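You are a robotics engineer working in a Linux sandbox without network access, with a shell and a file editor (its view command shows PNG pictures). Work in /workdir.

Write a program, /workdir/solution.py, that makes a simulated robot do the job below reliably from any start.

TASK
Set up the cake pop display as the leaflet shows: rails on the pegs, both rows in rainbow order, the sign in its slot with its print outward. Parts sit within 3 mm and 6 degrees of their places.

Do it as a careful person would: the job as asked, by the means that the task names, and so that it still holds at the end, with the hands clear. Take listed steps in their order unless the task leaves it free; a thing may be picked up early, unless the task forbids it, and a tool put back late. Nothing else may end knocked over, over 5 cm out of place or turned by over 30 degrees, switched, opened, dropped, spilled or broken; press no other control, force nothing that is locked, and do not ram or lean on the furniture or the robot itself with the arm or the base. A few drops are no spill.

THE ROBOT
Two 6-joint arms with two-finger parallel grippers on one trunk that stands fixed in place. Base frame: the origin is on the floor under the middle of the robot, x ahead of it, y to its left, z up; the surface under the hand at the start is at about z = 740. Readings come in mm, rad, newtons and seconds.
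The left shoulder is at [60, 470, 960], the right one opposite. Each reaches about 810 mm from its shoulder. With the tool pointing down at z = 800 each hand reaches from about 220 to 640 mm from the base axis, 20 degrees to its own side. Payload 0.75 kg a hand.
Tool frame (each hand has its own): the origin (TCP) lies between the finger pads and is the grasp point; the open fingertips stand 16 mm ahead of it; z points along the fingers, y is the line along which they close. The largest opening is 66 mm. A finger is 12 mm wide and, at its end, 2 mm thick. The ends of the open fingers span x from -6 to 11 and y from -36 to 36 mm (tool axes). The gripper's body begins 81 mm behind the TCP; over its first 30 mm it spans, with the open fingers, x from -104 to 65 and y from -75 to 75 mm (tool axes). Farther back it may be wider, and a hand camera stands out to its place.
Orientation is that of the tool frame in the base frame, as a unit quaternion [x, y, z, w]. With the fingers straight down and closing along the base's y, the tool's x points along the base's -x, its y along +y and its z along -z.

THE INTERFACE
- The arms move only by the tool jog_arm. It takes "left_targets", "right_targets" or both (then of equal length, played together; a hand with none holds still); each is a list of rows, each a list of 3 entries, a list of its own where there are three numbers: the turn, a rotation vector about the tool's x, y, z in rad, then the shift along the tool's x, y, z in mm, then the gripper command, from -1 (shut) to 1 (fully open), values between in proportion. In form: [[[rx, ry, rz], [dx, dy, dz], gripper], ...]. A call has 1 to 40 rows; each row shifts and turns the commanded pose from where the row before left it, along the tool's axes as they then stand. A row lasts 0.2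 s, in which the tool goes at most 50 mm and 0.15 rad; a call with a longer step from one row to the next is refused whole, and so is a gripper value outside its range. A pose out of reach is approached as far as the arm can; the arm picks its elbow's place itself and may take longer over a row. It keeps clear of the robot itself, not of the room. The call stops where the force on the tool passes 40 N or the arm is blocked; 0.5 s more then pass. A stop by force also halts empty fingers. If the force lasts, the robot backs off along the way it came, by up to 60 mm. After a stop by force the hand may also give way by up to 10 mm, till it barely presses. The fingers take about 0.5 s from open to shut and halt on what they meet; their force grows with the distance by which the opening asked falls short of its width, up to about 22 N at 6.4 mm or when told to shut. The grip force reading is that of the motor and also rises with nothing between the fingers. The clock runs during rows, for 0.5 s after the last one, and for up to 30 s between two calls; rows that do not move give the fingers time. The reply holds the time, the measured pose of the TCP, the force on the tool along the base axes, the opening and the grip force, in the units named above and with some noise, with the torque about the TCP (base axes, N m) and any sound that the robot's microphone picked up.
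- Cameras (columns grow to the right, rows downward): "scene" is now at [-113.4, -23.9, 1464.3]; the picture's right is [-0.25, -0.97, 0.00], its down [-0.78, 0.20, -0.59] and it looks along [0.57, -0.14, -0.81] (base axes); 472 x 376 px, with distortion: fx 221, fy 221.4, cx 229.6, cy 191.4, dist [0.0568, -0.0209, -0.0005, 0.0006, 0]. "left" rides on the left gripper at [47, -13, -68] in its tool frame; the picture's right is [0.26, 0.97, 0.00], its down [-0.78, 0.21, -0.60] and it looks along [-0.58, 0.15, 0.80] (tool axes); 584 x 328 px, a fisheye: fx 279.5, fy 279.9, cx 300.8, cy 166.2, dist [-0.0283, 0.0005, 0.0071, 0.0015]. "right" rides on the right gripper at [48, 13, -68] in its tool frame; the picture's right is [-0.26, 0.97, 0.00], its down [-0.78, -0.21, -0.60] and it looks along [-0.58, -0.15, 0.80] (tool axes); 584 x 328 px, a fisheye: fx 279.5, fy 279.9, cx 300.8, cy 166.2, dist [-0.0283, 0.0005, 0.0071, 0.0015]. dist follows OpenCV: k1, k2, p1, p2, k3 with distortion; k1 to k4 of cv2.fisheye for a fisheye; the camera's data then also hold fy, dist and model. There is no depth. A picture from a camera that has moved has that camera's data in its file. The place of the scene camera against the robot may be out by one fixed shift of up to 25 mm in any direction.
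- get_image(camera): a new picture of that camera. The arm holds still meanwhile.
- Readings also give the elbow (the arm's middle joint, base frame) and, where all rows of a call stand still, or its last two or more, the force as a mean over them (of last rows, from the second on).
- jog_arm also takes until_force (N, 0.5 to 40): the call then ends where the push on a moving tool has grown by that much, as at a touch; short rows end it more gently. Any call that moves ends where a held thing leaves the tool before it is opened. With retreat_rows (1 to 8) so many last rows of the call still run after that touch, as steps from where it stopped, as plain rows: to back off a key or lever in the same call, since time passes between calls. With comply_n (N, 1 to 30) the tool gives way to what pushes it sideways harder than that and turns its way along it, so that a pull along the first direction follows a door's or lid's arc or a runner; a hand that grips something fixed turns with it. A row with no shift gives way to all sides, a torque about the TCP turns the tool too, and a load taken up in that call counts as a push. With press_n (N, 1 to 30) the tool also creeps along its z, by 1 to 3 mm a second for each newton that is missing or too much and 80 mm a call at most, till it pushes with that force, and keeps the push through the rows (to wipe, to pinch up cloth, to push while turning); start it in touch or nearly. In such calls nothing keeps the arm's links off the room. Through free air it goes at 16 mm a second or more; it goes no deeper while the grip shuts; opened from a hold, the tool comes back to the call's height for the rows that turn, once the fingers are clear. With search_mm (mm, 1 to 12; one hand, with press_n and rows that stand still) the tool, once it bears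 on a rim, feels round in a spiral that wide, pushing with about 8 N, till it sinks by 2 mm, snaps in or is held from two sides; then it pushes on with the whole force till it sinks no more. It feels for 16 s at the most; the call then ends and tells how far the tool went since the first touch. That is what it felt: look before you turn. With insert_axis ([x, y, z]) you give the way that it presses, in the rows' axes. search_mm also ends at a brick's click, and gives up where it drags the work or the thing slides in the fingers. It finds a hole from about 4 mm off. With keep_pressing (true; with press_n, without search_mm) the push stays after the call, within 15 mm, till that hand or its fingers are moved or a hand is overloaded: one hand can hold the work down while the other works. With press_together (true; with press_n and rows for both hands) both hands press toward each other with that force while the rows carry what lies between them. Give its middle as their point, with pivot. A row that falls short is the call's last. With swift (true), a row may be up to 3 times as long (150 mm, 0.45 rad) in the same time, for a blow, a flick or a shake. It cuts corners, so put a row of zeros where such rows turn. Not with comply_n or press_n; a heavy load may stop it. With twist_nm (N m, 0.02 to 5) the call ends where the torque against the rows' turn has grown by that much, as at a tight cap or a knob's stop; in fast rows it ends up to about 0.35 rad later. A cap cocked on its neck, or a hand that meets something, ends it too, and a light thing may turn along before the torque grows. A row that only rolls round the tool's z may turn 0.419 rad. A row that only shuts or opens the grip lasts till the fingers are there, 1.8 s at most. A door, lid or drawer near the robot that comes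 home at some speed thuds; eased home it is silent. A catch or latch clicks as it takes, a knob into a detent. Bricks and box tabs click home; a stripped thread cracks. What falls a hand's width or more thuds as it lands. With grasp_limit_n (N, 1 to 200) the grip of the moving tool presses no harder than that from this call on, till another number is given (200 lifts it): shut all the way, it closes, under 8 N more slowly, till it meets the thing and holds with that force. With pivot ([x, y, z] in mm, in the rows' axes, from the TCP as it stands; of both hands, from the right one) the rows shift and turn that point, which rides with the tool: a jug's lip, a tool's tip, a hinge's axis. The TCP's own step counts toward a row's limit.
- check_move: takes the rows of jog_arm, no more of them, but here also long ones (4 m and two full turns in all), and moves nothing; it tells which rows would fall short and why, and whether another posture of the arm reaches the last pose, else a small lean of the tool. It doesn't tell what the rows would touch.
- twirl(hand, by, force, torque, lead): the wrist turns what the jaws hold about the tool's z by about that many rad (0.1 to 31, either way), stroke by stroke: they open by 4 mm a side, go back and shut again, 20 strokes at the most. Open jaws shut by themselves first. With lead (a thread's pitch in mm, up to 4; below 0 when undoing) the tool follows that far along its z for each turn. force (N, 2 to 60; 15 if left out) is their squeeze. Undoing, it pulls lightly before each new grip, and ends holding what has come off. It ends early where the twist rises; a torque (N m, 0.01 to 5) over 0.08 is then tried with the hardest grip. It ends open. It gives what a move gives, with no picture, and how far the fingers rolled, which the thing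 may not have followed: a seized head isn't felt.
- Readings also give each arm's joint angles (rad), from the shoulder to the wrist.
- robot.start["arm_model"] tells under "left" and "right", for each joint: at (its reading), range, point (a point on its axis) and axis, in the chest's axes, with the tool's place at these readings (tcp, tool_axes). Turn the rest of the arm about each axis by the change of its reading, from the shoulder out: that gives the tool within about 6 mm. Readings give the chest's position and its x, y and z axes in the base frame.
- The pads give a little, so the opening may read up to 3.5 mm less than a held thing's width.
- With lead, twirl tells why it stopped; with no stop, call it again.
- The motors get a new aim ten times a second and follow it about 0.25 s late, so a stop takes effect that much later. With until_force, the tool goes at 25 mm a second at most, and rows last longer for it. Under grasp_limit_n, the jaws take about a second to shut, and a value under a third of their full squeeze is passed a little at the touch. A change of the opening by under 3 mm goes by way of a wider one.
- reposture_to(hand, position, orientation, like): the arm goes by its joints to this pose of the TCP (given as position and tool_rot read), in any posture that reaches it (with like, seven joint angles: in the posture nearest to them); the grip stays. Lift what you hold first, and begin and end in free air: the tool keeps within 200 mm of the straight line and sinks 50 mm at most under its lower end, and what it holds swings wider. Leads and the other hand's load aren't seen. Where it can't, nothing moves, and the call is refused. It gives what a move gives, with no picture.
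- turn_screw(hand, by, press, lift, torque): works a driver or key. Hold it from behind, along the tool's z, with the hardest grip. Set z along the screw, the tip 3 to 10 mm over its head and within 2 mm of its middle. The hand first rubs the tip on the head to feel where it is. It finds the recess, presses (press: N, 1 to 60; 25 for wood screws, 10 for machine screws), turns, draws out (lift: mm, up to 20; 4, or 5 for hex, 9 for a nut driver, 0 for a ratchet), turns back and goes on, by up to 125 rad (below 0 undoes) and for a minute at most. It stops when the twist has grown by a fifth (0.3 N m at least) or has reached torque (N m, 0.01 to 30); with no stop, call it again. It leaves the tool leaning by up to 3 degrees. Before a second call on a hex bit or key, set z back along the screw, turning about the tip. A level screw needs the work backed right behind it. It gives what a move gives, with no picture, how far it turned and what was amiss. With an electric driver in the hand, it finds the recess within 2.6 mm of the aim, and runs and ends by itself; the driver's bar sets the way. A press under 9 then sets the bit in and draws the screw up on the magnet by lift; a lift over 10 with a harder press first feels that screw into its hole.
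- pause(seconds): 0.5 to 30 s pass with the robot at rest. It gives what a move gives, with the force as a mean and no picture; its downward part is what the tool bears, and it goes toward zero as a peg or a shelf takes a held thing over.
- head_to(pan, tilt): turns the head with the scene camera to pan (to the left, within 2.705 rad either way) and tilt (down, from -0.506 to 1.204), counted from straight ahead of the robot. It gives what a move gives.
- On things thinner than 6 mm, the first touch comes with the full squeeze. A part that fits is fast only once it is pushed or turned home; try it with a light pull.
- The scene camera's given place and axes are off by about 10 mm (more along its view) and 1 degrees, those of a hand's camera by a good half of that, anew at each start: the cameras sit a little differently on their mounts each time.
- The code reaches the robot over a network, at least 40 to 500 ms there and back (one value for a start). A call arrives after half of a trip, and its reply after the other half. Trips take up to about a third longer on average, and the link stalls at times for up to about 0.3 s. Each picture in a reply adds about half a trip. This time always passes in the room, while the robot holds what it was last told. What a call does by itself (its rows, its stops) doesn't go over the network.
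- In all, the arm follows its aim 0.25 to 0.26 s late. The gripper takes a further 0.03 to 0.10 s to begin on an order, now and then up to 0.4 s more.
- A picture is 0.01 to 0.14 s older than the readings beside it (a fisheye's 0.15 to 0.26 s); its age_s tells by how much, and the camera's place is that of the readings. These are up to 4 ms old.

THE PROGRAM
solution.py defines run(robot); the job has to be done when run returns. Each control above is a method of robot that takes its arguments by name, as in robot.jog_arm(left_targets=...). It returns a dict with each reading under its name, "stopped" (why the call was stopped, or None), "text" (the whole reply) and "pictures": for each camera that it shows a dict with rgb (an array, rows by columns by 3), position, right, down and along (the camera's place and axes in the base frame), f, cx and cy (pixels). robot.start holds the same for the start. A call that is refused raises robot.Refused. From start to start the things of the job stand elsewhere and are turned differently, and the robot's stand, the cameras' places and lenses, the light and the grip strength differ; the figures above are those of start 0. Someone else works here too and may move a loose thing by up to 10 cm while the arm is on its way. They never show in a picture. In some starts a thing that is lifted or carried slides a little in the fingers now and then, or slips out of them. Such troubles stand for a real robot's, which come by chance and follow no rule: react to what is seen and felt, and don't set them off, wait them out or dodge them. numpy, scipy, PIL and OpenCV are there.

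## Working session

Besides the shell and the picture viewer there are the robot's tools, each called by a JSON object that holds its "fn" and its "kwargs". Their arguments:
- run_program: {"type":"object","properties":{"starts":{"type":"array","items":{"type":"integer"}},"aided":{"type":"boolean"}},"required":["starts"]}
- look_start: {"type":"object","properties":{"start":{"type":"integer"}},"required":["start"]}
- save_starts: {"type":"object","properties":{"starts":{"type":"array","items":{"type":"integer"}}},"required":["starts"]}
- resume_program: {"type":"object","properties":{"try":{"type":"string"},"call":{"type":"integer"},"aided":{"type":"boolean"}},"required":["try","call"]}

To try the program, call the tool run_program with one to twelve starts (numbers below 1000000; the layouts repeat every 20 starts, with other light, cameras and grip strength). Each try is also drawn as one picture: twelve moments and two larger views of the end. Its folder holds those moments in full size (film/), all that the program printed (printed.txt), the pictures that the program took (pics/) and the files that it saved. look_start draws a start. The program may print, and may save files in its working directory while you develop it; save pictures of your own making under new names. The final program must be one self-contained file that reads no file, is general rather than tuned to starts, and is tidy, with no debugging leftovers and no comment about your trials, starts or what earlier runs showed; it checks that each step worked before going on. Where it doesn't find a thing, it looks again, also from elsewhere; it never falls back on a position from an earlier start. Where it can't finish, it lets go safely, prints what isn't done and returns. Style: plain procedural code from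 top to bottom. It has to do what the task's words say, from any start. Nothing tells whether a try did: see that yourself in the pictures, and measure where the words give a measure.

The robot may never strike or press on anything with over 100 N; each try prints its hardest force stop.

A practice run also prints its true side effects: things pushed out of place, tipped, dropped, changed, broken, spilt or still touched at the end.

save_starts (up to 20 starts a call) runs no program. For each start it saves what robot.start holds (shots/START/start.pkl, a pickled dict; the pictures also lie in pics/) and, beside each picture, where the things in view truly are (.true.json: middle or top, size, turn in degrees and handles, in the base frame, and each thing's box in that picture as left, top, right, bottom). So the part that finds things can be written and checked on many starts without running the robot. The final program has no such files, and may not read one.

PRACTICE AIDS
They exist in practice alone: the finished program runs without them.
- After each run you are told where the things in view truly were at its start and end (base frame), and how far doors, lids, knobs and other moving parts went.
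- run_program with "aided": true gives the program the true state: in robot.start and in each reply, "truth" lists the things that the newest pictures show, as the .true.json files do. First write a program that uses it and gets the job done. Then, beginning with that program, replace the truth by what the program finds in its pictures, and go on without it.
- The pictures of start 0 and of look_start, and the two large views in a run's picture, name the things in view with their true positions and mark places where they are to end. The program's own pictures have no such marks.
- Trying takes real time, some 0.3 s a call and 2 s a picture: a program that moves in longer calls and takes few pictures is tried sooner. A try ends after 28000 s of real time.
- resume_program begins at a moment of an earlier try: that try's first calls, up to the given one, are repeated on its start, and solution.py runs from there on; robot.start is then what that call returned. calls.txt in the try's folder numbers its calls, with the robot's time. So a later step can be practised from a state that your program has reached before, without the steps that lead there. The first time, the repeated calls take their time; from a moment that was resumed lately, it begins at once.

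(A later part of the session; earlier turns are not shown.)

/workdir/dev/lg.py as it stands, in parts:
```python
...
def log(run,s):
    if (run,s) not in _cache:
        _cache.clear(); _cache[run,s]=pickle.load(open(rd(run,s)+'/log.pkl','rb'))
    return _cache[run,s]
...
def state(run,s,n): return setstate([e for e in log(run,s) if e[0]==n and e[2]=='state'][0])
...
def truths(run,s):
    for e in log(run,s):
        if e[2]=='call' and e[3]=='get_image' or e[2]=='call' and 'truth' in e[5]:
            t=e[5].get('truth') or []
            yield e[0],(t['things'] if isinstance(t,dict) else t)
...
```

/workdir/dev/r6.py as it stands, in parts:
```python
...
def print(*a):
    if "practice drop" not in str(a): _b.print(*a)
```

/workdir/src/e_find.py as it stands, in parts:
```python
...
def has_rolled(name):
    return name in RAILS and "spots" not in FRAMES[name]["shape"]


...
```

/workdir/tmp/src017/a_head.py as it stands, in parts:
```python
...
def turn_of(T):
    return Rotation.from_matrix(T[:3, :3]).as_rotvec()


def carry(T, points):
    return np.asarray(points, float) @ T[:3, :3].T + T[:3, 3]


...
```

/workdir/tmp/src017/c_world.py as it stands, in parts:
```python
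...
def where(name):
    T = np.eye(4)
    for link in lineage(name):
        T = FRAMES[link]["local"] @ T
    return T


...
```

{"fn": "run_program", "kwargs": {"starts": [0,1,2,3,4,6,8,12], "aided": true}}

```text
start 0: the program ran to its end; ended at 189 s after 136 calls; force stops 0; side effects: none; picture: runs/019_start0/film.png
truly, at the start (base frame, mm): stepped display stand middle [488.0, -50.0, 794.0], turned -88.0 degrees; wooden rail middle [362.0, -54.0, 760.0], turned -88.0 degrees; wooden rail middle [294.0, -56.0, 760.0], turned -88.0 degrees; red cake pop middle [396.0, 181.0, 805.0], turned -88.0 degrees; orange cake pop middle [394.0, 241.0, 805.0], turned -88.0 degrees; yellow cake pop middle [517.0, 185.0, 805.0], turned -88.0 degrees; green cake pop middle [454.0, 243.0, 805.0], turned -88.0 degrees; blue cake pop middle [456.0, 183.0, 805.0], turned -88.0 degrees; purple cake pop middle [514.0, 245.0, 805.0], turned -88.0 degrees; red cake pop middle [471.0, -281.0, 805.0], turned -88.0 degrees; orange cake pop middle [473.0, -341.0, 805.0], turned -88.0 degrees; yellow cake pop middle [531.0, -279.0, 805.0], turned -88.0 degrees; green cake pop middle [533.0, -339.0, 805.0], turned -88.0 degrees; blue cake pop middle [411.0, -283.0, 805.0], turned -88.0 degrees; purple cake pop middle [413.0, -343.0, 805.0], turned -88.0 degrees; name sign middle [319.0, -327.0, 774.0], turned -88.0 degrees
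truly, at the end (base frame, mm): stepped display stand middle [488.0, -50.0, 794.0], turned -88.0 degrees; wooden rail middle [476.0, -50.0, 794.0], turned -88.0 degrees; wooden rail middle [534.0, -48.0, 836.0], turned -88.0 degrees; red cake pop middle [396.0, 181.0, 805.0], turned -88.0 degrees; orange cake pop middle [394.0, 241.0, 805.0], turned -88.0 degrees; yellow cake pop middle [517.0, 185.0, 805.0], turned -88.0 degrees; green cake pop middle [454.0, 243.0, 805.0], turned -88.0 degrees; blue cake pop middle [456.0, 183.0, 805.0], turned -88.0 degrees; purple cake pop middle [514.0, 245.0, 805.0], turned -88.0 degrees; red cake pop middle [471.0, -281.0, 805.0], turned -88.0 degrees; orange cake pop middle [473.0, -341.0, 805.0], turned -88.0 degrees; yellow cake pop middle [531.0, -279.0, 805.0], turned -88.0 degrees; green cake pop middle [533.0, -339.0, 805.0], turned -88.0 degrees; blue cake pop middle [411.0, -283.0, 805.0], turned -88.0 degrees; purple cake pop middle [413.0, -343.0, 805.0], turned -88.0 degrees; name sign middle [319.0, -327.0, 774.0], turned -88.0 degrees
drop rail 2 row 11 [451. -43. 872.]
drop rail 1 row 13 [481. -52. 865.]
Looking again: rail 2 not seen where expected
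Looking again: rail 2 had to be laid down
Looking again: rail 2 had to be laid down
Not done: ['rail 2', 'rail 1'], [].
t 188.8 calls 136 cpu 47

start 1: the program ran to its end; ended at 249 s after 164 calls; force stops 0; side effects: none; picture: runs/019_start1/film.png
truly, at the start (base frame, mm): stepped display stand middle [489.0, -30.0, 794.0], turned -90.0 degrees; wooden rail middle [363.0, -30.0, 761.0], turned -90.0 degrees; wooden rail middle [295.0, -30.0, 761.0], turned -90.0 degrees; red cake pop middle [408.0, 201.0, 806.0], turned -90.0 degrees; orange cake pop middle [408.0, 263.0, 806.0], turned -90.0 degrees; yellow cake pop middle [528.0, 202.0, 806.0], turned -90.0 degrees; green cake pop middle [468.0, 261.0, 806.0], turned -90.0 degrees; blue cake pop middle [468.0, 201.0, 806.0], turned -90.0 degrees; purple cake pop middle [528.0, 261.0, 806.0], turned -90.0 degrees; red cake pop middle [468.0, -261.0, 805.0], turned -90.0 degrees; orange cake pop middle [468.0, -321.0, 805.0], turned -90.0 degrees; yellow cake pop middle [528.0, -261.0, 805.0], turned -90.0 degrees; green cake pop middle [528.0, -320.0, 805.0], turned -90.0 degrees; blue cake pop middle [408.0, -261.0, 805.0], turned -90.0 degrees; purple cake pop middle [408.0, -321.0, 805.0], turned -90.0 degrees; name sign middle [311.0, -302.0, 774.0], turned -90.0 degrees
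truly, at the end (base frame, mm): stepped display stand middle [489.0, -30.0, 795.0], turned -90.0 degrees; wooden rail middle [535.0, -30.0, 837.0], turned -90.0 degrees; wooden rail middle [477.0, -29.0, 795.0], turned -90.0 degrees; red cake pop middle [408.0, 200.0, 806.0], turned -90.0 degrees; orange cake pop middle [408.0, 264.0, 806.0], turned -90.0 degrees; yellow cake pop middle [528.0, 204.0, 806.0], turned -91.0 degrees; green cake pop middle [468.0, 260.0, 806.0], turned -90.0 degrees; blue cake pop middle [468.0, 200.0, 806.0], turned -90.0 degrees; purple cake pop middle [528.0, 260.0, 806.0], turned -89.0 degrees; red cake pop middle [469.0, -259.0, 805.0], turned -91.0 degrees; orange cake pop middle [469.0, -319.0, 805.0], turned -91.0 degrees; yellow cake pop middle [529.0, -259.0, 805.0], turned -91.0 degrees; green cake pop middle [529.0, -319.0, 805.0], turned -91.0 degrees; blue cake pop middle [409.0, -259.0, 805.0], turned -91.0 degrees; purple cake pop middle [409.0, -319.0, 805.0], turned -91.0 degrees; name sign middle [311.0, -302.0, 774.0], turned -90.0 degrees
drop rail 2 row 11 [454. -21. 852.]
Looking again: rail 2 had to be laid down
Looking again: the fingers have met something on their way to rail 2
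Looking again: the fingers have met something on their way to rail 2
drop rail 1 row 9 [457.  -1. 851.]
Looking again: rail 1 had to be laid down
Not done: ['rail 1', 'rail 2'], [].
t 248.1 calls 164 cpu 59

start 2: the program ran to its end; ended at 143 s after 102 calls; force stops 0; side effects: none; picture: runs/019_start2/film.png
truly, at the start (base frame, mm): stepped display stand middle [495.0, -39.0, 794.0], turned -90.0 degrees; wooden rail middle [369.0, -40.0, 761.0], turned -90.0 degrees; wooden rail middle [301.0, -40.0, 761.0], turned -90.0 degrees; red cake pop middle [412.0, 194.0, 806.0], turned -90.0 degrees; orange cake pop middle [412.0, 254.0, 806.0], turned -90.0 degrees; yellow cake pop middle [532.0, 195.0, 806.0], turned -90.0 degrees; green cake pop middle [471.0, 253.0, 806.0], turned -90.0 degrees; blue cake pop middle [472.0, 195.0, 806.0], turned -90.0 degrees; purple cake pop middle [531.0, 253.0, 806.0], turned -90.0 degrees; red cake pop middle [475.0, -269.0, 805.0], turned -90.0 degrees; orange cake pop middle [476.0, -329.0, 805.0], turned -90.0 degrees; yellow cake pop middle [535.0, -269.0, 805.0], turned -90.0 degrees; green cake pop middle [536.0, -329.0, 805.0], turned -90.0 degrees; blue cake pop middle [415.0, -270.0, 805.0], turned -90.0 degrees; purple cake pop middle [416.0, -330.0, 805.0], turned -90.0 degrees; name sign middle [319.0, -312.0, 774.0], turned -90.0 degrees
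truly, at the end (base frame, mm): stepped display stand middle [495.0, -39.0, 795.0], turned -90.0 degrees; wooden rail middle [541.0, -39.0, 837.0], turned -89.0 degrees; wooden rail middle [483.0, -38.0, 795.0], turned -89.0 degrees; red cake pop middle [412.0, 195.0, 806.0], turned -90.0 degrees; orange cake pop middle [412.0, 255.0, 806.0], turned -90.0 degrees; yellow cake pop middle [532.0, 196.0, 806.0], turned -90.0 degrees; green cake pop middle [472.0, 251.0, 806.0], turned -89.0 degrees; blue cake pop middle [472.0, 196.0, 806.0], turned -90.0 degrees; purple cake pop middle [532.0, 251.0, 806.0], turned -89.0 degrees; red cake pop middle [476.0, -268.0, 805.0], turned -90.0 degrees; orange cake pop middle [477.0, -329.0, 805.0], turned -89.0 degrees; yellow cake pop middle [536.0, -268.0, 805.0], turned -90.0 degrees; green cake pop middle [537.0, -328.0, 805.0], turned -90.0 degrees; blue cake pop middle [416.0, -269.0, 805.0], turned -90.0 degrees; purple cake pop middle [417.0, -329.0, 805.0], turned -89.0 degrees; name sign middle [319.0, -312.0, 774.0], turned -90.0 degrees
drop rail 2 row 7 [370. -27. 815.]
drop rail 1 row 12 [523. -26. 892.]
Not done: ['rail 1', 'rail 2'], [].
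t 141.2 calls 102 cpu 31

start 3: the program ran to its end; ended at 345 s after 257 calls; force stops 2, the hardest at 43 N; side effects: none; picture: runs/019_start3/film.png
truly, at the start (base frame, mm): stepped display stand middle [493.0, -53.0, 794.0], turned -87.0 degrees; wooden rail middle [367.0, -59.0, 760.0], turned -87.0 degrees; wooden rail middle [299.0, -62.0, 760.0], turned -87.0 degrees; red cake pop middle [398.0, 177.0, 805.0], turned -87.0 degrees; orange cake pop middle [395.0, 236.0, 805.0], turned -87.0 degrees; yellow cake pop middle [518.0, 182.0, 805.0], turned -87.0 degrees; green cake pop middle [455.0, 239.0, 805.0], turned -87.0 degrees; blue cake pop middle [458.0, 179.0, 805.0], turned -87.0 degrees; purple cake pop middle [515.0, 242.0, 805.0], turned -87.0 degrees; red cake pop middle [479.0, -284.0, 805.0], turned -87.0 degrees; orange cake pop middle [482.0, -344.0, 805.0], turned -87.0 degrees; yellow cake pop middle [539.0, -281.0, 805.0], turned -87.0 degrees; green cake pop middle [542.0, -341.0, 805.0], turned -87.0 degrees; blue cake pop middle [419.0, -287.0, 805.0], turned -87.0 degrees; purple cake pop middle [422.0, -347.0, 805.0], turned -87.0 degrees; name sign middle [328.0, -333.0, 774.0], turned -87.0 degrees
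truly, at the end (base frame, mm): stepped display stand middle [494.0, -51.0, 794.0], turned -88.0 degrees; wooden rail middle [482.0, -52.0, 794.0], turned -88.0 degrees; wooden rail middle [540.0, -50.0, 836.0], turned -88.0 degrees; red cake pop middle [398.0, 177.0, 805.0], turned -87.0 degrees; orange cake pop middle [395.0, 237.0, 805.0], turned -87.0 degrees; yellow cake pop middle [518.0, 182.0, 805.0], turned -88.0 degrees; green cake pop middle [455.0, 239.0, 805.0], turned -87.0 degrees; blue cake pop middle [458.0, 179.0, 805.0], turned -87.0 degrees; purple cake pop middle [515.0, 242.0, 805.0], turned -87.0 degrees; red cake pop middle [479.0, -284.0, 805.0], turned -87.0 degrees; orange cake pop middle [482.0, -344.0, 805.0], turned -87.0 degrees; yellow cake pop middle [539.0, -281.0, 805.0], turned -87.0 degrees; green cake pop middle [542.0, -341.0, 805.0], turned -87.0 degrees; blue cake pop middle [419.0, -287.0, 805.0], turned -87.0 degrees; purple cake pop middle [422.0, -347.0, 805.0], turned -87.0 degrees; name sign middle [328.0, -333.0, 774.0], turned -87.0 degrees
drop rail 2 row 8 [390. -39. 828.]
drop rail 1 row 9 [437. -50. 843.]
Looking again: the fingers have met something on their way to rail 2
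Looking again: the fingers have met something on their way to rail 2
Looking again: the right arm stopped: stopped in row 3 (right hand): the force on the tool passed its limit at 43 N (the readings are from after the stop); the commanded pose is now the measured one
Looking again: the fingers don't get round rail 2
Looking again: rail 2 had to be laid down
Looking again: rail 2 had to be laid down
Looking again: the right arm stopped: stopped in row 5 (right hand): the force on the tool passed its limit at 40 N (the readings are from after the stop); the commanded pose is now the measured one
Not done: ['rail 2', 'rail 1'], [].
t 344.1 calls 257 cpu 71

start 4: the program ran to its end; ended at 394 s after 225 calls; force stops 0; side effects: none; picture: runs/019_start4/film.png
truly, at the start (base frame, mm): stepped display stand middle [494.0, -52.0, 794.0], turned -88.0 degrees; wooden rail middle [368.0, -56.0, 760.0], turned -88.0 degrees; wooden rail middle [300.0, -59.0, 760.0], turned -88.0 degrees; red cake pop middle [402.0, 178.0, 805.0], turned -88.0 degrees; orange cake pop middle [400.0, 238.0, 805.0], turned -88.0 degrees; yellow cake pop middle [522.0, 182.0, 805.0], turned -88.0 degrees; green cake pop middle [460.0, 240.0, 805.0], turned -88.0 degrees; blue cake pop middle [462.0, 180.0, 805.0], turned -88.0 degrees; purple cake pop middle [520.0, 242.0, 805.0], turned -88.0 degrees; red cake pop middle [477.0, -284.0, 805.0], turned -88.0 degrees; orange cake pop middle [479.0, -344.0, 805.0], turned -88.0 degrees; yellow cake pop middle [537.0, -282.0, 805.0], turned -88.0 degrees; green cake pop middle [539.0, -342.0, 805.0], turned -88.0 degrees; blue cake pop middle [417.0, -286.0, 805.0], turned -88.0 degrees; purple cake pop middle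 [419.0, -345.0, 805.0], turned -88.0 degrees; name sign middle [325.0, -330.0, 774.0], turned -88.0 degrees
truly, at the end (base frame, mm): stepped display stand middle [495.0, -52.0, 794.0], turned -88.0 degrees; wooden rail middle [354.0, -102.0, 760.0], turned -91.0 degrees; wooden rail middle [296.0, 87.0, 760.0], turned -89.0 degrees; red cake pop middle [402.0, 178.0, 805.0], turned -88.0 degrees; orange cake pop middle [400.0, 238.0, 805.0], turned -88.0 degrees; yellow cake pop middle [522.0, 182.0, 805.0], turned -88.0 degrees; green cake pop middle [460.0, 240.0, 805.0], turned -88.0 degrees; blue cake pop middle [462.0, 180.0, 805.0], turned -88.0 degrees; purple cake pop middle [520.0, 242.0, 805.0], turned -88.0 degrees; red cake pop middle [477.0, -284.0, 805.0], turned -88.0 degrees; orange cake pop middle [479.0, -344.0, 805.0], turned -88.0 degrees; yellow cake pop middle [537.0, -282.0, 805.0], turned -88.0 degrees; green cake pop middle [539.0, -342.0, 805.0], turned -88.0 degrees; blue cake pop middle [417.0, -286.0, 805.0], turned -88.0 degrees; purple cake pop middle [419.0, -345.0, 805.0], turned -88.0 degrees; name sign middle [325.0, -330.0, 774.0], turned -88.0 degrees
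drop rail 2 row 13 [487. -52. 896.]
Looking again: rail 2 had to be laid down
drop rail 1 row 9 [470. -49. 846.]
Looking again: rail 1 had to be laid down
Looking again: rail 2 had to be laid down
Looking again: the fingers have met something on their way to rail 2
Looking again: the fingers have met something on their way to rail 2
Looking again: the fingers have met something on their way to rail 2
Looking again: rail 2 had to be laid down
Looking again: the fingers have met something on their way to rail 2
Looking again: the fingers have met something on their way to rail 2
Looking again: the fingers have met something on their way to rail 2
Looking again: rail 2 had to be laid down
Looking again: the fingers have met something on their way to rail 2
Looking again: the fingers have met something on their way to rail 2
Looking again: the fingers have met something on their way to rail 2
Not done: [None, None], [].
t 394.1 calls 225 cpu 91

start 6: the program ran to its end; ended at 99 s after 48 calls; force stops 0; side effects: none; picture: runs/019_start6/film.png
truly, at the start (base frame, mm): stepped display stand middle [496.0, -34.0, 794.0], turned -91.0 degrees; wooden rail middle [370.0, -33.0, 761.0], turned -91.0 degrees; wooden rail middle [302.0, -32.0, 761.0], turned -91.0 degrees; red cake pop middle [418.0, 199.0, 806.0], turned -91.0 degrees; orange cake pop middle [418.0, 260.0, 806.0], turned -91.0 degrees; yellow cake pop middle [538.0, 199.0, 806.0], turned -91.0 degrees; green cake pop middle [478.0, 257.0, 806.0], turned -91.0 degrees; blue cake pop middle [478.0, 200.0, 806.0], turned -91.0 degrees; purple cake pop middle [538.0, 256.0, 806.0], turned -91.0 degrees; red cake pop middle [472.0, -264.0, 805.0], turned -91.0 degrees; orange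 cake pop middle [471.0, -324.0, 805.0], turned -91.0 degrees; yellow cake pop middle [531.0, -266.0, 805.0], turned -91.0 degrees; green cake pop middle [531.0, -325.0, 805.0], turned -91.0 degrees; blue cake pop middle [412.0, -264.0, 805.0], turned -91.0 degrees; purple cake pop middle [411.0, -324.0, 805.0], turned -91.0 degrees; name sign middle [314.0, -304.0, 774.0], turned -91.0 degrees
truly, at the end (base frame, mm): stepped display stand middle [496.0, -34.0, 794.0], turned -91.0 degrees; wooden rail middle [368.0, -33.0, 761.0], turned -90.0 degrees; wooden rail middle [414.0, 74.0, 783.0], turned -70.0 degrees; red cake pop middle [419.0, 197.0, 806.0], turned -111.0 degrees; orange cake pop middle [423.0, 252.0, 806.0], turned -89.0 degrees; yellow cake pop middle [545.0, 199.0, 806.0], turned -89.0 degrees; green cake pop middle [483.0, 254.0, 806.0], turned -88.0 degrees; blue cake pop middle [484.0, 198.0, 806.0], turned -89.0 degrees; purple cake pop middle [543.0, 255.0, 806.0], turned -88.0 degrees; red cake pop middle [472.0, -264.0, 805.0], turned -91.0 degrees; orange cake pop middle [472.0, -324.0, 805.0], turned -91.0 degrees; yellow cake pop middle [532.0, -265.0, 805.0], turned -91.0 degrees; green cake pop middle [531.0, -325.0, 805.0], turned -91.0 degrees; blue cake pop middle [412.0, -263.0, 805.0], turned -91.0 degrees; purple cake pop middle [411.0, -323.0, 805.0], turned -91.0 degrees; name sign middle [314.0, -304.0, 774.0], turned -91.0 degrees
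drop rail 2 row 12 [467. -30. 852.]
Not done: [None, None], ['rail 2'].
t 98.3 calls 48 cpu 53

start 8: the program ran to its end; ended at 250 s after 165 calls; force stops 0; side effects: none; picture: runs/019_start8/film.png
truly, at the start (base frame, mm): stepped display stand middle [490.0, -35.0, 794.0], turned -89.0 degrees; wooden rail middle [364.0, -38.0, 761.0], turned -89.0 degrees; wooden rail middle [296.0, -39.0, 761.0], turned -89.0 degrees; red cake pop middle [403.0, 195.0, 806.0], turned -89.0 degrees; orange cake pop middle [401.0, 255.0, 806.0], turned -89.0 degrees; yellow cake pop middle [523.0, 198.0, 806.0], turned -89.0 degrees; green cake pop middle [461.0, 255.0, 806.0], turned -89.0 degrees; blue cake pop middle [463.0, 195.0, 806.0], turned -89.0 degrees; purple cake pop middle [522.0, 257.0, 806.0], turned -89.0 degrees; red cake pop middle [474.0, -266.0, 805.0], turned -89.0 degrees; orange cake pop middle [475.0, -326.0, 805.0], turned -89.0 degrees; yellow cake pop middle [534.0, -265.0, 805.0], turned -89.0 degrees; green cake pop middle [535.0, -324.0, 805.0], turned -89.0 degrees; blue cake pop middle [414.0, -267.0, 805.0], turned -89.0 degrees; purple cake pop middle [415.0, -327.0, 805.0], turned -89.0 degrees; name sign middle [318.0, -311.0, 774.0], turned -89.0 degrees
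truly, at the end (base frame, mm): stepped display stand middle [490.0, -34.0, 794.0], turned -89.0 degrees; wooden rail middle [478.0, -35.0, 795.0], turned -89.0 degrees; wooden rail middle [536.0, -33.0, 837.0], turned -89.0 degrees; red cake pop middle [404.0, 193.0, 806.0], turned -89.0 degrees; orange cake pop middle [402.0, 253.0, 806.0], turned -89.0 degrees; yellow cake pop middle [523.0, 201.0, 806.0], turned -89.0 degrees; green cake pop middle [462.0, 254.0, 806.0], turned -88.0 degrees; blue cake pop middle [464.0, 194.0, 806.0], turned -89.0 degrees; purple cake pop middle [522.0, 256.0, 806.0], turned -88.0 degrees; red cake pop middle [475.0, -265.0, 805.0], turned -90.0 degrees; orange cake pop middle [476.0, -325.0, 805.0], turned -90.0 degrees; yellow cake pop middle [535.0, -263.0, 805.0], turned -90.0 degrees; green cake pop middle [536.0, -323.0, 805.0], turned -90.0 degrees; blue cake pop middle [415.0, -266.0, 805.0], turned -89.0 degrees; purple cake pop middle [416.0, -326.0, 805.0], turned -89.0 degrees; name sign middle [318.0, -311.0, 774.0], turned -89.0 degrees
drop rail 2 row 9 [412. -26. 831.]
Looking again: the fingers have met something on their way to rail 1
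drop rail 1 row 8 [429. -39. 832.]
Looking again: rail 2 had to be laid down
Looking again: the fingers have met something on their way to rail 2
Not done: ['rail 2', 'rail 1'], [].
t 248.7 calls 165 cpu 46

start 12: the program ran to its end; ended at 389 s after 313 calls; force stops 2, the hardest at 43 N; side effects: none; picture: runs/019_start12/film.png
truly, at the start (base frame, mm): stepped display stand middle [489.0, -30.0, 794.0], turned -90.0 degrees; wooden rail middle [363.0, -30.0, 761.0], turned -90.0 degrees; wooden rail middle [295.0, -30.0, 761.0], turned -90.0 degrees; red cake pop middle [408.0, 201.0, 806.0], turned -90.0 degrees; orange cake pop middle [408.0, 262.0, 806.0], turned -90.0 degrees; yellow cake pop middle [528.0, 202.0, 806.0], turned -90.0 degrees; green cake pop middle [468.0, 260.0, 806.0], turned -90.0 degrees; blue cake pop middle [468.0, 200.0, 806.0], turned -90.0 degrees; purple cake pop middle [528.0, 260.0, 806.0], turned -90.0 degrees; red cake pop middle [468.0, -261.0, 805.0], turned -90.0 degrees; orange cake pop middle [468.0, -321.0, 805.0], turned -90.0 degrees; yellow cake pop middle [528.0, -261.0, 805.0], turned -90.0 degrees; green cake pop middle [528.0, -321.0, 805.0], turned -90.0 degrees; blue cake pop middle [408.0, -261.0, 805.0], turned -90.0 degrees; purple cake pop middle [408.0, -321.0, 805.0], turned -90.0 degrees; name sign middle [311.0, -302.0, 774.0], turned -90.0 degrees
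truly, at the end (base frame, mm): stepped display stand middle [491.0, -29.0, 794.0], turned -90.0 degrees; wooden rail middle [479.0, -29.0, 795.0], turned -90.0 degrees; wooden rail middle [403.0, -12.0, 762.0], turned -90.0 degrees; red cake pop middle [409.0, 200.0, 806.0], turned -90.0 degrees; orange cake pop middle [409.0, 260.0, 806.0], turned -89.0 degrees; yellow cake pop middle [529.0, 200.0, 806.0], turned -91.0 degrees; green cake pop middle [469.0, 260.0, 806.0], turned -85.0 degrees; blue cake pop middle [469.0, 200.0, 806.0], turned -91.0 degrees; purple cake pop middle [529.0, 260.0, 806.0], turned -86.0 degrees; red cake pop middle [469.0, -259.0, 805.0], turned -91.0 degrees; orange cake pop middle [469.0, -319.0, 805.0], turned -91.0 degrees; yellow cake pop middle [529.0, -259.0, 805.0], turned -91.0 degrees; green cake pop middle [529.0, -319.0, 805.0], turned -91.0 degrees; blue cake pop middle [409.0, -259.0, 805.0], turned -91.0 degrees; purple cake pop middle [409.0, -319.0, 805.0], turned -91.0 degrees; name sign middle [311.0, -301.0, 774.0], turned -90.0 degrees
drop rail 2 row 12 [468. -25. 888.]
Looking again: the fingers have met something on their way to rail 2
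Looking again: the fingers have met something on their way to rail 2
Looking again: the fingers have met something on their way to rail 2
Looking again: the fingers don't get round rail 2
Looking again: the fingers don't get round rail 2
Looking again: the fingers have met something on their way to rail 1
drop rail 1 row 7 [369. -34. 809.]
Looking again: the fingers have met something on their way to rail 2
Looking again: rail 2 not seen where expected
Looking again: the fingers don't get round rail 2
Looking again: the right arm stopped: stopped in row 3 (right hand): the force on the tool passed its limit at 42 N (the readings are from after the stop); the commanded pose is now the measured one
Looking again: the fingers have met something on their way to rail 2
Looking again: the fingers don't get round rail 2
Looking again: the right arm stopped: stopped in row 2 (right hand): the force on the tool passed its limit at 43 N (the readings are from after the stop); the commanded pose is now the measured one
Looking again: the fingers have met something on their way to rail 2
Not done: [None, 'rail 1'], [].
t 388.5 calls 313 cpu 55
```

```bash
cd /workdir/dev; cat > q4.py <<'E'
exec(open('lg.py').read())
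f=lambda a:','.join('%.0f'%x for x in np.ravel(a))
r=int(sys.argv[1])
for s in map(int,sys.argv[2:]):
    L=log(r,s);T=dict(truths(r,s));print('\n==',s,end='')
    for e in L:
        if e[2]=='bring':
            n=min(k for k in T if k>e[0] and any(x[0]==k and x[2]=='state' for x in L)); state(r,s,n); T0=where(e[3]); c=carry(T0,(0,0,13))
            rs=sorted([t for t in T[n] if 'rail' in t['name']],key=lambda t:np.linalg.norm(t['centre']-c))[0]
            print(f"\n#{e[0]} {e[3]} {'R' if has_rolled(e[3]) else 'U'} true {f(rs['centre'])} t{rs.get('tilt',0)} err {f(c-rs['centre'])} roll {turn_of(T0)[1]:.2f} {e[6][0][0]} g{e[6][1]}/{e[6][3]} c{e[6][4]}:",end='')
        elif e[2]=='look' and e[4]: print(' %d'%(100*min(e[4].values())),end='')
        elif e[2]=='grip miss': print(f' G({f(e[3])})',end='')
        elif e[2]=='gap': print(' gap',e[3],end='')
        elif e[2]=='set down': print(' SD',f(e[3]),e[4],end='')
        elif e[2]=='trouble': print(' !',e[3][4:24],end='')
E
python q4.py 19 4 3 12 | cut -c1-260
```

```text
== 4
#6 rail 2 U true 300,-59,760 t0 err 3,-1,1 roll 0.00 r g2/54 c2.3: 83 G(-0,-0,-0) 93 G(0,-1,0) gap 27.3 ! right arm stopped: p
#23 rail 2 U true 493,-53,801 t55 err 5,3,0 roll -0.79 r g0/54 c1.2: 50 G(-0,1,-0) 50 G(-1,0,-1) gap 24.6 SD 327,80,770 [ 0.01 -0.94  0.02] !  2 had to be laid do
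#42 rail 1 U true 368,-56,760 t0 err 5,1,1 roll -0.00 r g12/44 c7.0: 80 G(-4,-4,3) G(-3,-3,0) G(-2,-2,-0) 82 G(-2,-2,0) G(-2,-1,-0) G(-1,-1,-1) 91 G(-1,-1,-0) gap 27.3 ! right arm stopped: p
#63 rail 1 U true 436,-52,780 t90 err 6,2,-0 roll 0.02 r g0/54 c1.2: 81 G(1,0,1) 50 G(1,2,4) G(-0,-0,1) 50 G(-1,0,2) gap 24.3 SD 381,-94,760 [ 0.02 -0.93  0.05] !  1 had to be laid do
#84 rail 2 U true 321,78,762 t90 err 4,-0,0 roll -0.02 l g0/54 c1.2: 81 G(0,1,-1) 83 G(-1,-2,-0) G(0,-2,1) 83 G(0,-1,1) gap 24.3 SD 312,99,831 [-0.1  -0.95  0.09] !  2 had to be laid do
#105 rail 2 U true 319,110,760 t180 err 1,0,2 roll -0.04 l g0/54 c1.2: 83 G(-4,13,-53) ! fingers have met som
#114 rail 2 U true 319,110,760 t180 err 1,1,3 roll -0.04 l g0/54 c1.2: 83 G(-7,12,-34) ! fingers have met som
#123 rail 2 U true 319,110,760 t180 err 1,2,3 roll -0.04 l g0/54 c1.2: 85 G(-4,2,-10) ! fingers have met som
#132 rail 2 U true 319,110,760 t180 err 0,2,4 roll -0.04 l g0/54 c1.2: 85 G(-1,-0,-0) 65 G(-1,0,-3) G(0,-1,-0) 55 G(0,-0,-0) gap 27.6 SD 312,99,832 [-0.1  -0.95  0.1 ] !  2 had to be laid do
#153 rail 2 U true 302,86,760 t180 err 1,1,1 roll -0.03 l g0/54 c1.2: 83 G(-3,11,-53) ! fingers have met som
#162 rail 2 U true 302,86,760 t180 err 1,1,2 roll -0.03 l g0/54 c1.2: 83 G(-7,11,-35) ! fingers have met som
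#171 rail 2 U true 302,86,760 t180 err 1,1,3 roll -0.03 l g0/54 c1.2: 85 G(-3,5,-10) ! fingers have met som
#180 rail 2 U true 302,86,760 t180 err 0,2,4 roll -0.03 l g0/54 c1.2: 85 G(1,-1,2) G(0,0,-0) 85 G(-0,2,-2) G(-1,1,-1) 85 G(-1,2,-2) gap 27.6 SD 312,100,832 [-0.09 -0.95  0.1 ] !  2 had to be laid do
#202 rail 2 U true 296,87,760 t180 err 0,2,2 roll -0.03 l g0/54 c1.2: 83 G(-4,13,-54) ! fingers have met som
#211 rail 2 U true 296,87,760 t180 err 0,2,2 roll -0.03 l g0/54 c1.2: 83 G(-6,12,-34) ! fingers have met som
#220 rail 2 U true 296,87,760 t180 err 0,2,3 roll -0.03 l g0/54 c1.2: 85 G(-3,2,-8) ! fingers have met som
== 3
#6 rail 2 U true 299,-62,760 t0 err -0,2,1 roll -0.00 r g2/54 c2.3: 83 G(-2,1,-0) 93 G(-2,0,-0) gap 27.4 ! right arm stopped: p
#23 rail 1 U true 367,-59,760 t0 err 1,3,0 roll -0.00 r g10/33 c10.4: 93 G(1,0,2) G(0,0,0) 87 G(0,0,1) G(-0,-2,-2) G(-0,0,-0) 87 G(-0,-0,-2) gap 27.4 ! right arm stopped: p
#43 rail 1 U true 435,-51,778 t0 err 0,3,1 roll 0.00 r g11/54 c4.0: 83 G(-1,-1,-1) 79 G(-1,-0,-1) gap 27.4 60 75 76 71 71 75
#68 rail 2 U true 403,-42,762 t90 err 1,2,-1 roll 0.06 r g0/33 c37.1: 79 G(-2,-1,-1) G(0,1,1) 81 G(-1,2,2) G(1,0,1) G(-2,-2,-4) G(0,-0,1) 81 G(1,2,1) G(-3,-1,-8) ! fingers have met som
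#84 rail 2 U true 403,-42,762 t90 err 3,0,-4 roll 0.02 r g0/33 c50.7: 79 G(0,-1,1) 81 G(0,2,0) G(-3,-1,-10) ! fingers have met som
#94 rail 2 U true 404,-42,762 t90 err 3,1,-5 roll 0.01 r g0/33 c55.3: 79 G(0,0,2) 81 G(1,3,4) G(2,0,-0) G(1,-1,-1) 81 G(-0,-0,-1) G(-2,-1,-7) G(-2,-2,-7) G(-3,-2,-7) G(-3,-2,-7) G(-3,-2,-7) G(-3,-2,-7) G(-3,-2,-7) G(-3,-2,-7) G(-3,-2,-7) G(-3,-2,-7) G(-3,-2,-7
#120 rail 2 U true 404,-42,762 t90 err 2,3,-4 roll 0.02 r g0/33 c46.3: 81 G(0,1,4) G(-2,-1,-3) G(0,1,3) 81 G(-0,2,3) G(-3,-1,-6) G(-3,-1,-6) G(-3,-1,-6) G(-3,-1,-6) G(-3,-1,-6) G(-3,-1,-6) G(-3,-1,-6) G(-3,-1,-6) G(-3,-1,-6) G(-3,-1,-6) G(-3,-1,-6) G(-3,-1,-6)
#149 rail 2 U true 402,-43,762 t90 err 1,2,-1 roll 0.00 r g0/33 c28.3: 83 G(-1,4,9) G(5,-0,3) G(0,-0,0) 39 G(1,-0,2) G(3,3,3) G(3,2,2) G(2,-1,-0) 37 G(2,1,1) gap 24.3 SD 330,80,788 [ 0.04 -0.94  0.03] !  2 had to be laid do
#174 rail 2 U true 359,55,762 t90 err 1,3,-1 roll -0.00 l g0/54 c1.2: 81 G(2,-0,3) G(-1,-0,0) 81 G(-0,-7,2) G(-1,1,-0) 83 G(-2,0,-0) gap 24.3 SD 374,-58,762 [ 0.01 -0.93  0.03] !  2 had to be laid do
#200 rail 2 U true 347,-46,760 t0 err -0,1,1 roll -0.03 r g7/54 c3.4: 65 ! right arm stopped: s
#210 rail 2 U true 359,-26,760 t0 err 0,2,1 roll -0.03 r g7/54 c3.3: 86 G(0,0,2) G(-2,-3,-12) G(-2,1,2) G(2,-0,-5) G(-0,-1,2) 69 G(1,0,3) gap 27.6 82 73 72 76 78 96
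== 12
#6 rail 2 U true 295,-30,761 t0 err 1,3,0 roll -0.00 r g3/54 c2.4: 77 G(-0,0,0) 87 G(-0,-0,-0) gap 27.3 ! right arm stopped: p
#23 rail 2 U true 389,-27,762 t90 err 2,3,1 roll 0.07 r g0/44 c53.2: 83 G(-0,-0,0) 83 G(-1,-0,0) G(-2,-3,-9) ! fingers have met som
#33 rail 2 U true 389,-27,762 t90 err 0,1,2 roll 0.09 r g0/44 c44.9: 72 G(-1,-1,1) 83 G(-2,-1,0) G(-3,-1,-8) ! fingers have met som
#43 rail 2 U true 389,-27,763 t90 err -0,0,2 roll 0.10 r g0/44 c40.3: 72 G(-1,-0,2) 72 G(-1,-1,1) G(-3,-2,-7) G(-3,-1,-7) G(-3,-2,-7) G(-3,-1,-7) G(-3,-1,-7) ! fingers have met som
#57 rail 2 U true 389,-27,762 t90 err -1,0,3 roll 0.11 r g0/54 c39.9: 72 G(-1,1,-6) G(-2,-1,-6) G(-2,-1,-5) G(-2,-1,-5) G(-2,-1,-5) G(-2,-1,-5) G(-2,-1,-5) G(-2,-1,-5) G(-2,-1,-5) G(-2,-1,-5) G(-2,-1,-5) G(-2,-1,-5) G(-2,-1,-5) G(-2,-1,-5) ! fingers don't get 
#80 rail 2 U true 390,-27,763 t90 err -2,0,3 roll 0.12 r g0/54 c29.9: 39 G(-1,-1,-6) G(-2,-4,-6) G(-0,-4,-5) G(1,-4,-4) G(1,-4,-4) G(1,-4,-4) G(1,-4,-3) G(1,-4,-3) G(1,-4,-3) G(1,-4,-3) G(2,-3,-3) G(2,-3,-2) G(2,-3,-3) G(2,-3,-2) 50 ! fingers don't get ro
#103 rail 1 U true 363,-29,761 t0 err 1,1,0 roll -0.00 r g11/33 c28.6: 81 G(-1,6,10) G(-1,-1,-4) G(2,3,10) G(-0,0,-3) 88 G(0,-0,-2) G(-7,-5,-14) ! fingers have met som
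#116 rail 1 U true 363,-29,761 t0 err 1,1,0 roll -0.00 r g12/37 c8.6: 82 G(0,2,6) G(2,-2,-3) G(1,2,6) G(-0,-2,-4) 83 G(0,-2,-4) G(2,-3,0) G(-2,-1,-4) G(1,-0,2) 91 G(1,-1,2) gap 27.3 ! right arm stopped: p
#139 rail 1 U true 362,-33,761 t0 err 2,1,0 roll -0.03 r g12/37 c7.2: 83 G(1,1,3) G(-1,0,-2) 84 G(-1,0,-2) G(0,0,2) G(0,-1,-1) 92 G(0,-0,-0) gap 27.5 64 68 63 63 66 64 68 76
#176 rail 2 U true 402,-13,762 t90 err 2,-1,-2 roll 0.14 r g1/33 c46.8: 50 G(-0,-1,0) 44 G(-1,1,1) G(-1,0,-1) G(-1,-0,-1) 50 G(-1,0,-0) G(-5,-1,-10) ! fingers have met som
#190 rail 2 U true 403,-12,763 t90 err 2,0,-4 roll 0.15 l g4/33 c55.6: 21 !  2 not seen where ex
#197 rail 2 U true 403,-12,763 t90 err 4,0,-3 roll 0.03 r g0/44 c43.0: 79 G(-0,2,2) 81 G(-1,4,3) G(1,-0,-1) 81 G(1,1,-1) G(-1,-2,-6) G(-2,-3,-6) G(-2,-3,-6) G(-2,-4,-6) G(-2,-4,-6) G(-2,-4,-6) G(-2,-3,-6) G(-2,-3,-6) G(-2,-3,-6) G(-2,-3,-6) G(-2,-3,-6) G(-2,-3
#226 rail 2 U true 403,-12,763 t90 err 3,1,-1 roll 0.01 r g0/44 c31.1: 83 G(3,3,9) G(1,1,4) 83 G(1,3,5) G(-0,-0,-0) 83 G(-0,1,-0) G(-3,-2,-7) G(-3,-2,-7) G(-3,-2,-7) G(-3,-2,-7) G(-3,-2,-6) G(-3,-2,-7) G(-3,-2,-7) G(-3,-2,-6) G(-3,-2,-6) G(-3,-2,-7) ! right ar
#249 rail 2 U true 403,-12,762 t90 err 4,4,-4 roll 0.01 r g0/44 c52.8: 83 G(2,-0,9) G(-2,-0,-8) ! fingers have met som
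#258 rail 2 U true 403,-12,762 t90 err 4,3,-3 roll 0.03 r g0/44 c48.7: 83 G(1,-1,6) G(-0,0,-2) 83 G(-0,1,-2) G(-3,-1,-6) G(-3,-2,-6) G(-3,-2,-6) G(-3,-2,-6) G(-3,-2,-6) G(-3,-2,-6) G(-3,-2,-6) G(-3,-2,-6) G(-3,-2,-6) G(-3,-2,-6) G(-3,-1,-6) G(-3,-1,-6) G(-3,-1
#283 rail 2 U true 403,-12,762 t90 err 4,3,-2 roll 0.03 r g0/44 c47.1: 83 G(1,-0,3) 83 G(1,1,4) G(1,-1,-2) 83 G(0,-0,-1) G(-1,-3,-5) G(-1,-3,-5) G(-1,-3,-5) G(-1,-3,-5) G(-1,-3,-5) G(-1,-3,-5) G(-1,-3,-5) G(-1,-3,-5) G(-1,-3,-5) G(-1,-3,-5) G(-1,-3,-5) G(-1,-3
#307 rail 2 U true 403,-12,762 t90 err 4,5,-3 roll 0.04 r g0/44 c49.6: 83 G(-0,-4,-6) G(1,4,13) G(1,-2,-8) ! fingers have met som
```

```bash
cd /workdir; wc -l src/*; ls dev | head -100; ls runs | tail -30
```

```text
   70 src/a_head.py
   96 src/b_model.py
  170 src/c_world.py
  321 src/d_see.py
  284 src/e_find.py
  228 src/f_plan.py
  111 src/g_move.py
  568 src/h_job.py
 1848 total
a.py
all.py
build.py
devlog.py
drop.py
e.py
e1.py
e10.py
e11.py
e12.py
e9.py
ed.py
fake.py
geo.py
kin.py
lg.py
mont.py
q.py
q2.py
q3.py
q4.py
r1.py
r2.py
r3.py
r4.py
r5.py
r6.py
sc.py
sc2.py
t_b2.py
t_b3.py
t_ball.py
t_bar.py
t_dims.py
t_drv.py
t_err.py
t_fall.py
t_fall2.py
t_find.py
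t_fing.py
t_fit.py
t_fit2.py
t_fit3.py
t_fr.py
t_lean.py
t_lie.py
t_q.py
t_reg.py
t_sg.py
t_sort.py
t_survey.py
t_tip.py
t_tips.py
unused.py
v.py
x1.py
x2.py
x3.py
xlib.py
017_start100
017_start101
017_start102
017_start103
017_start104
017_start105
017_start106
017_start107
017_start108
017_start109
017_start110
017_start111
018_start0
018_start1
018_start11
018_start12
018_start13
018_start2
018_start3
018_start4
018_start6
018_start8
019_start0
019_start1
019_start12
019_start2
019_start3
019_start4
019_start6
019_start8
```

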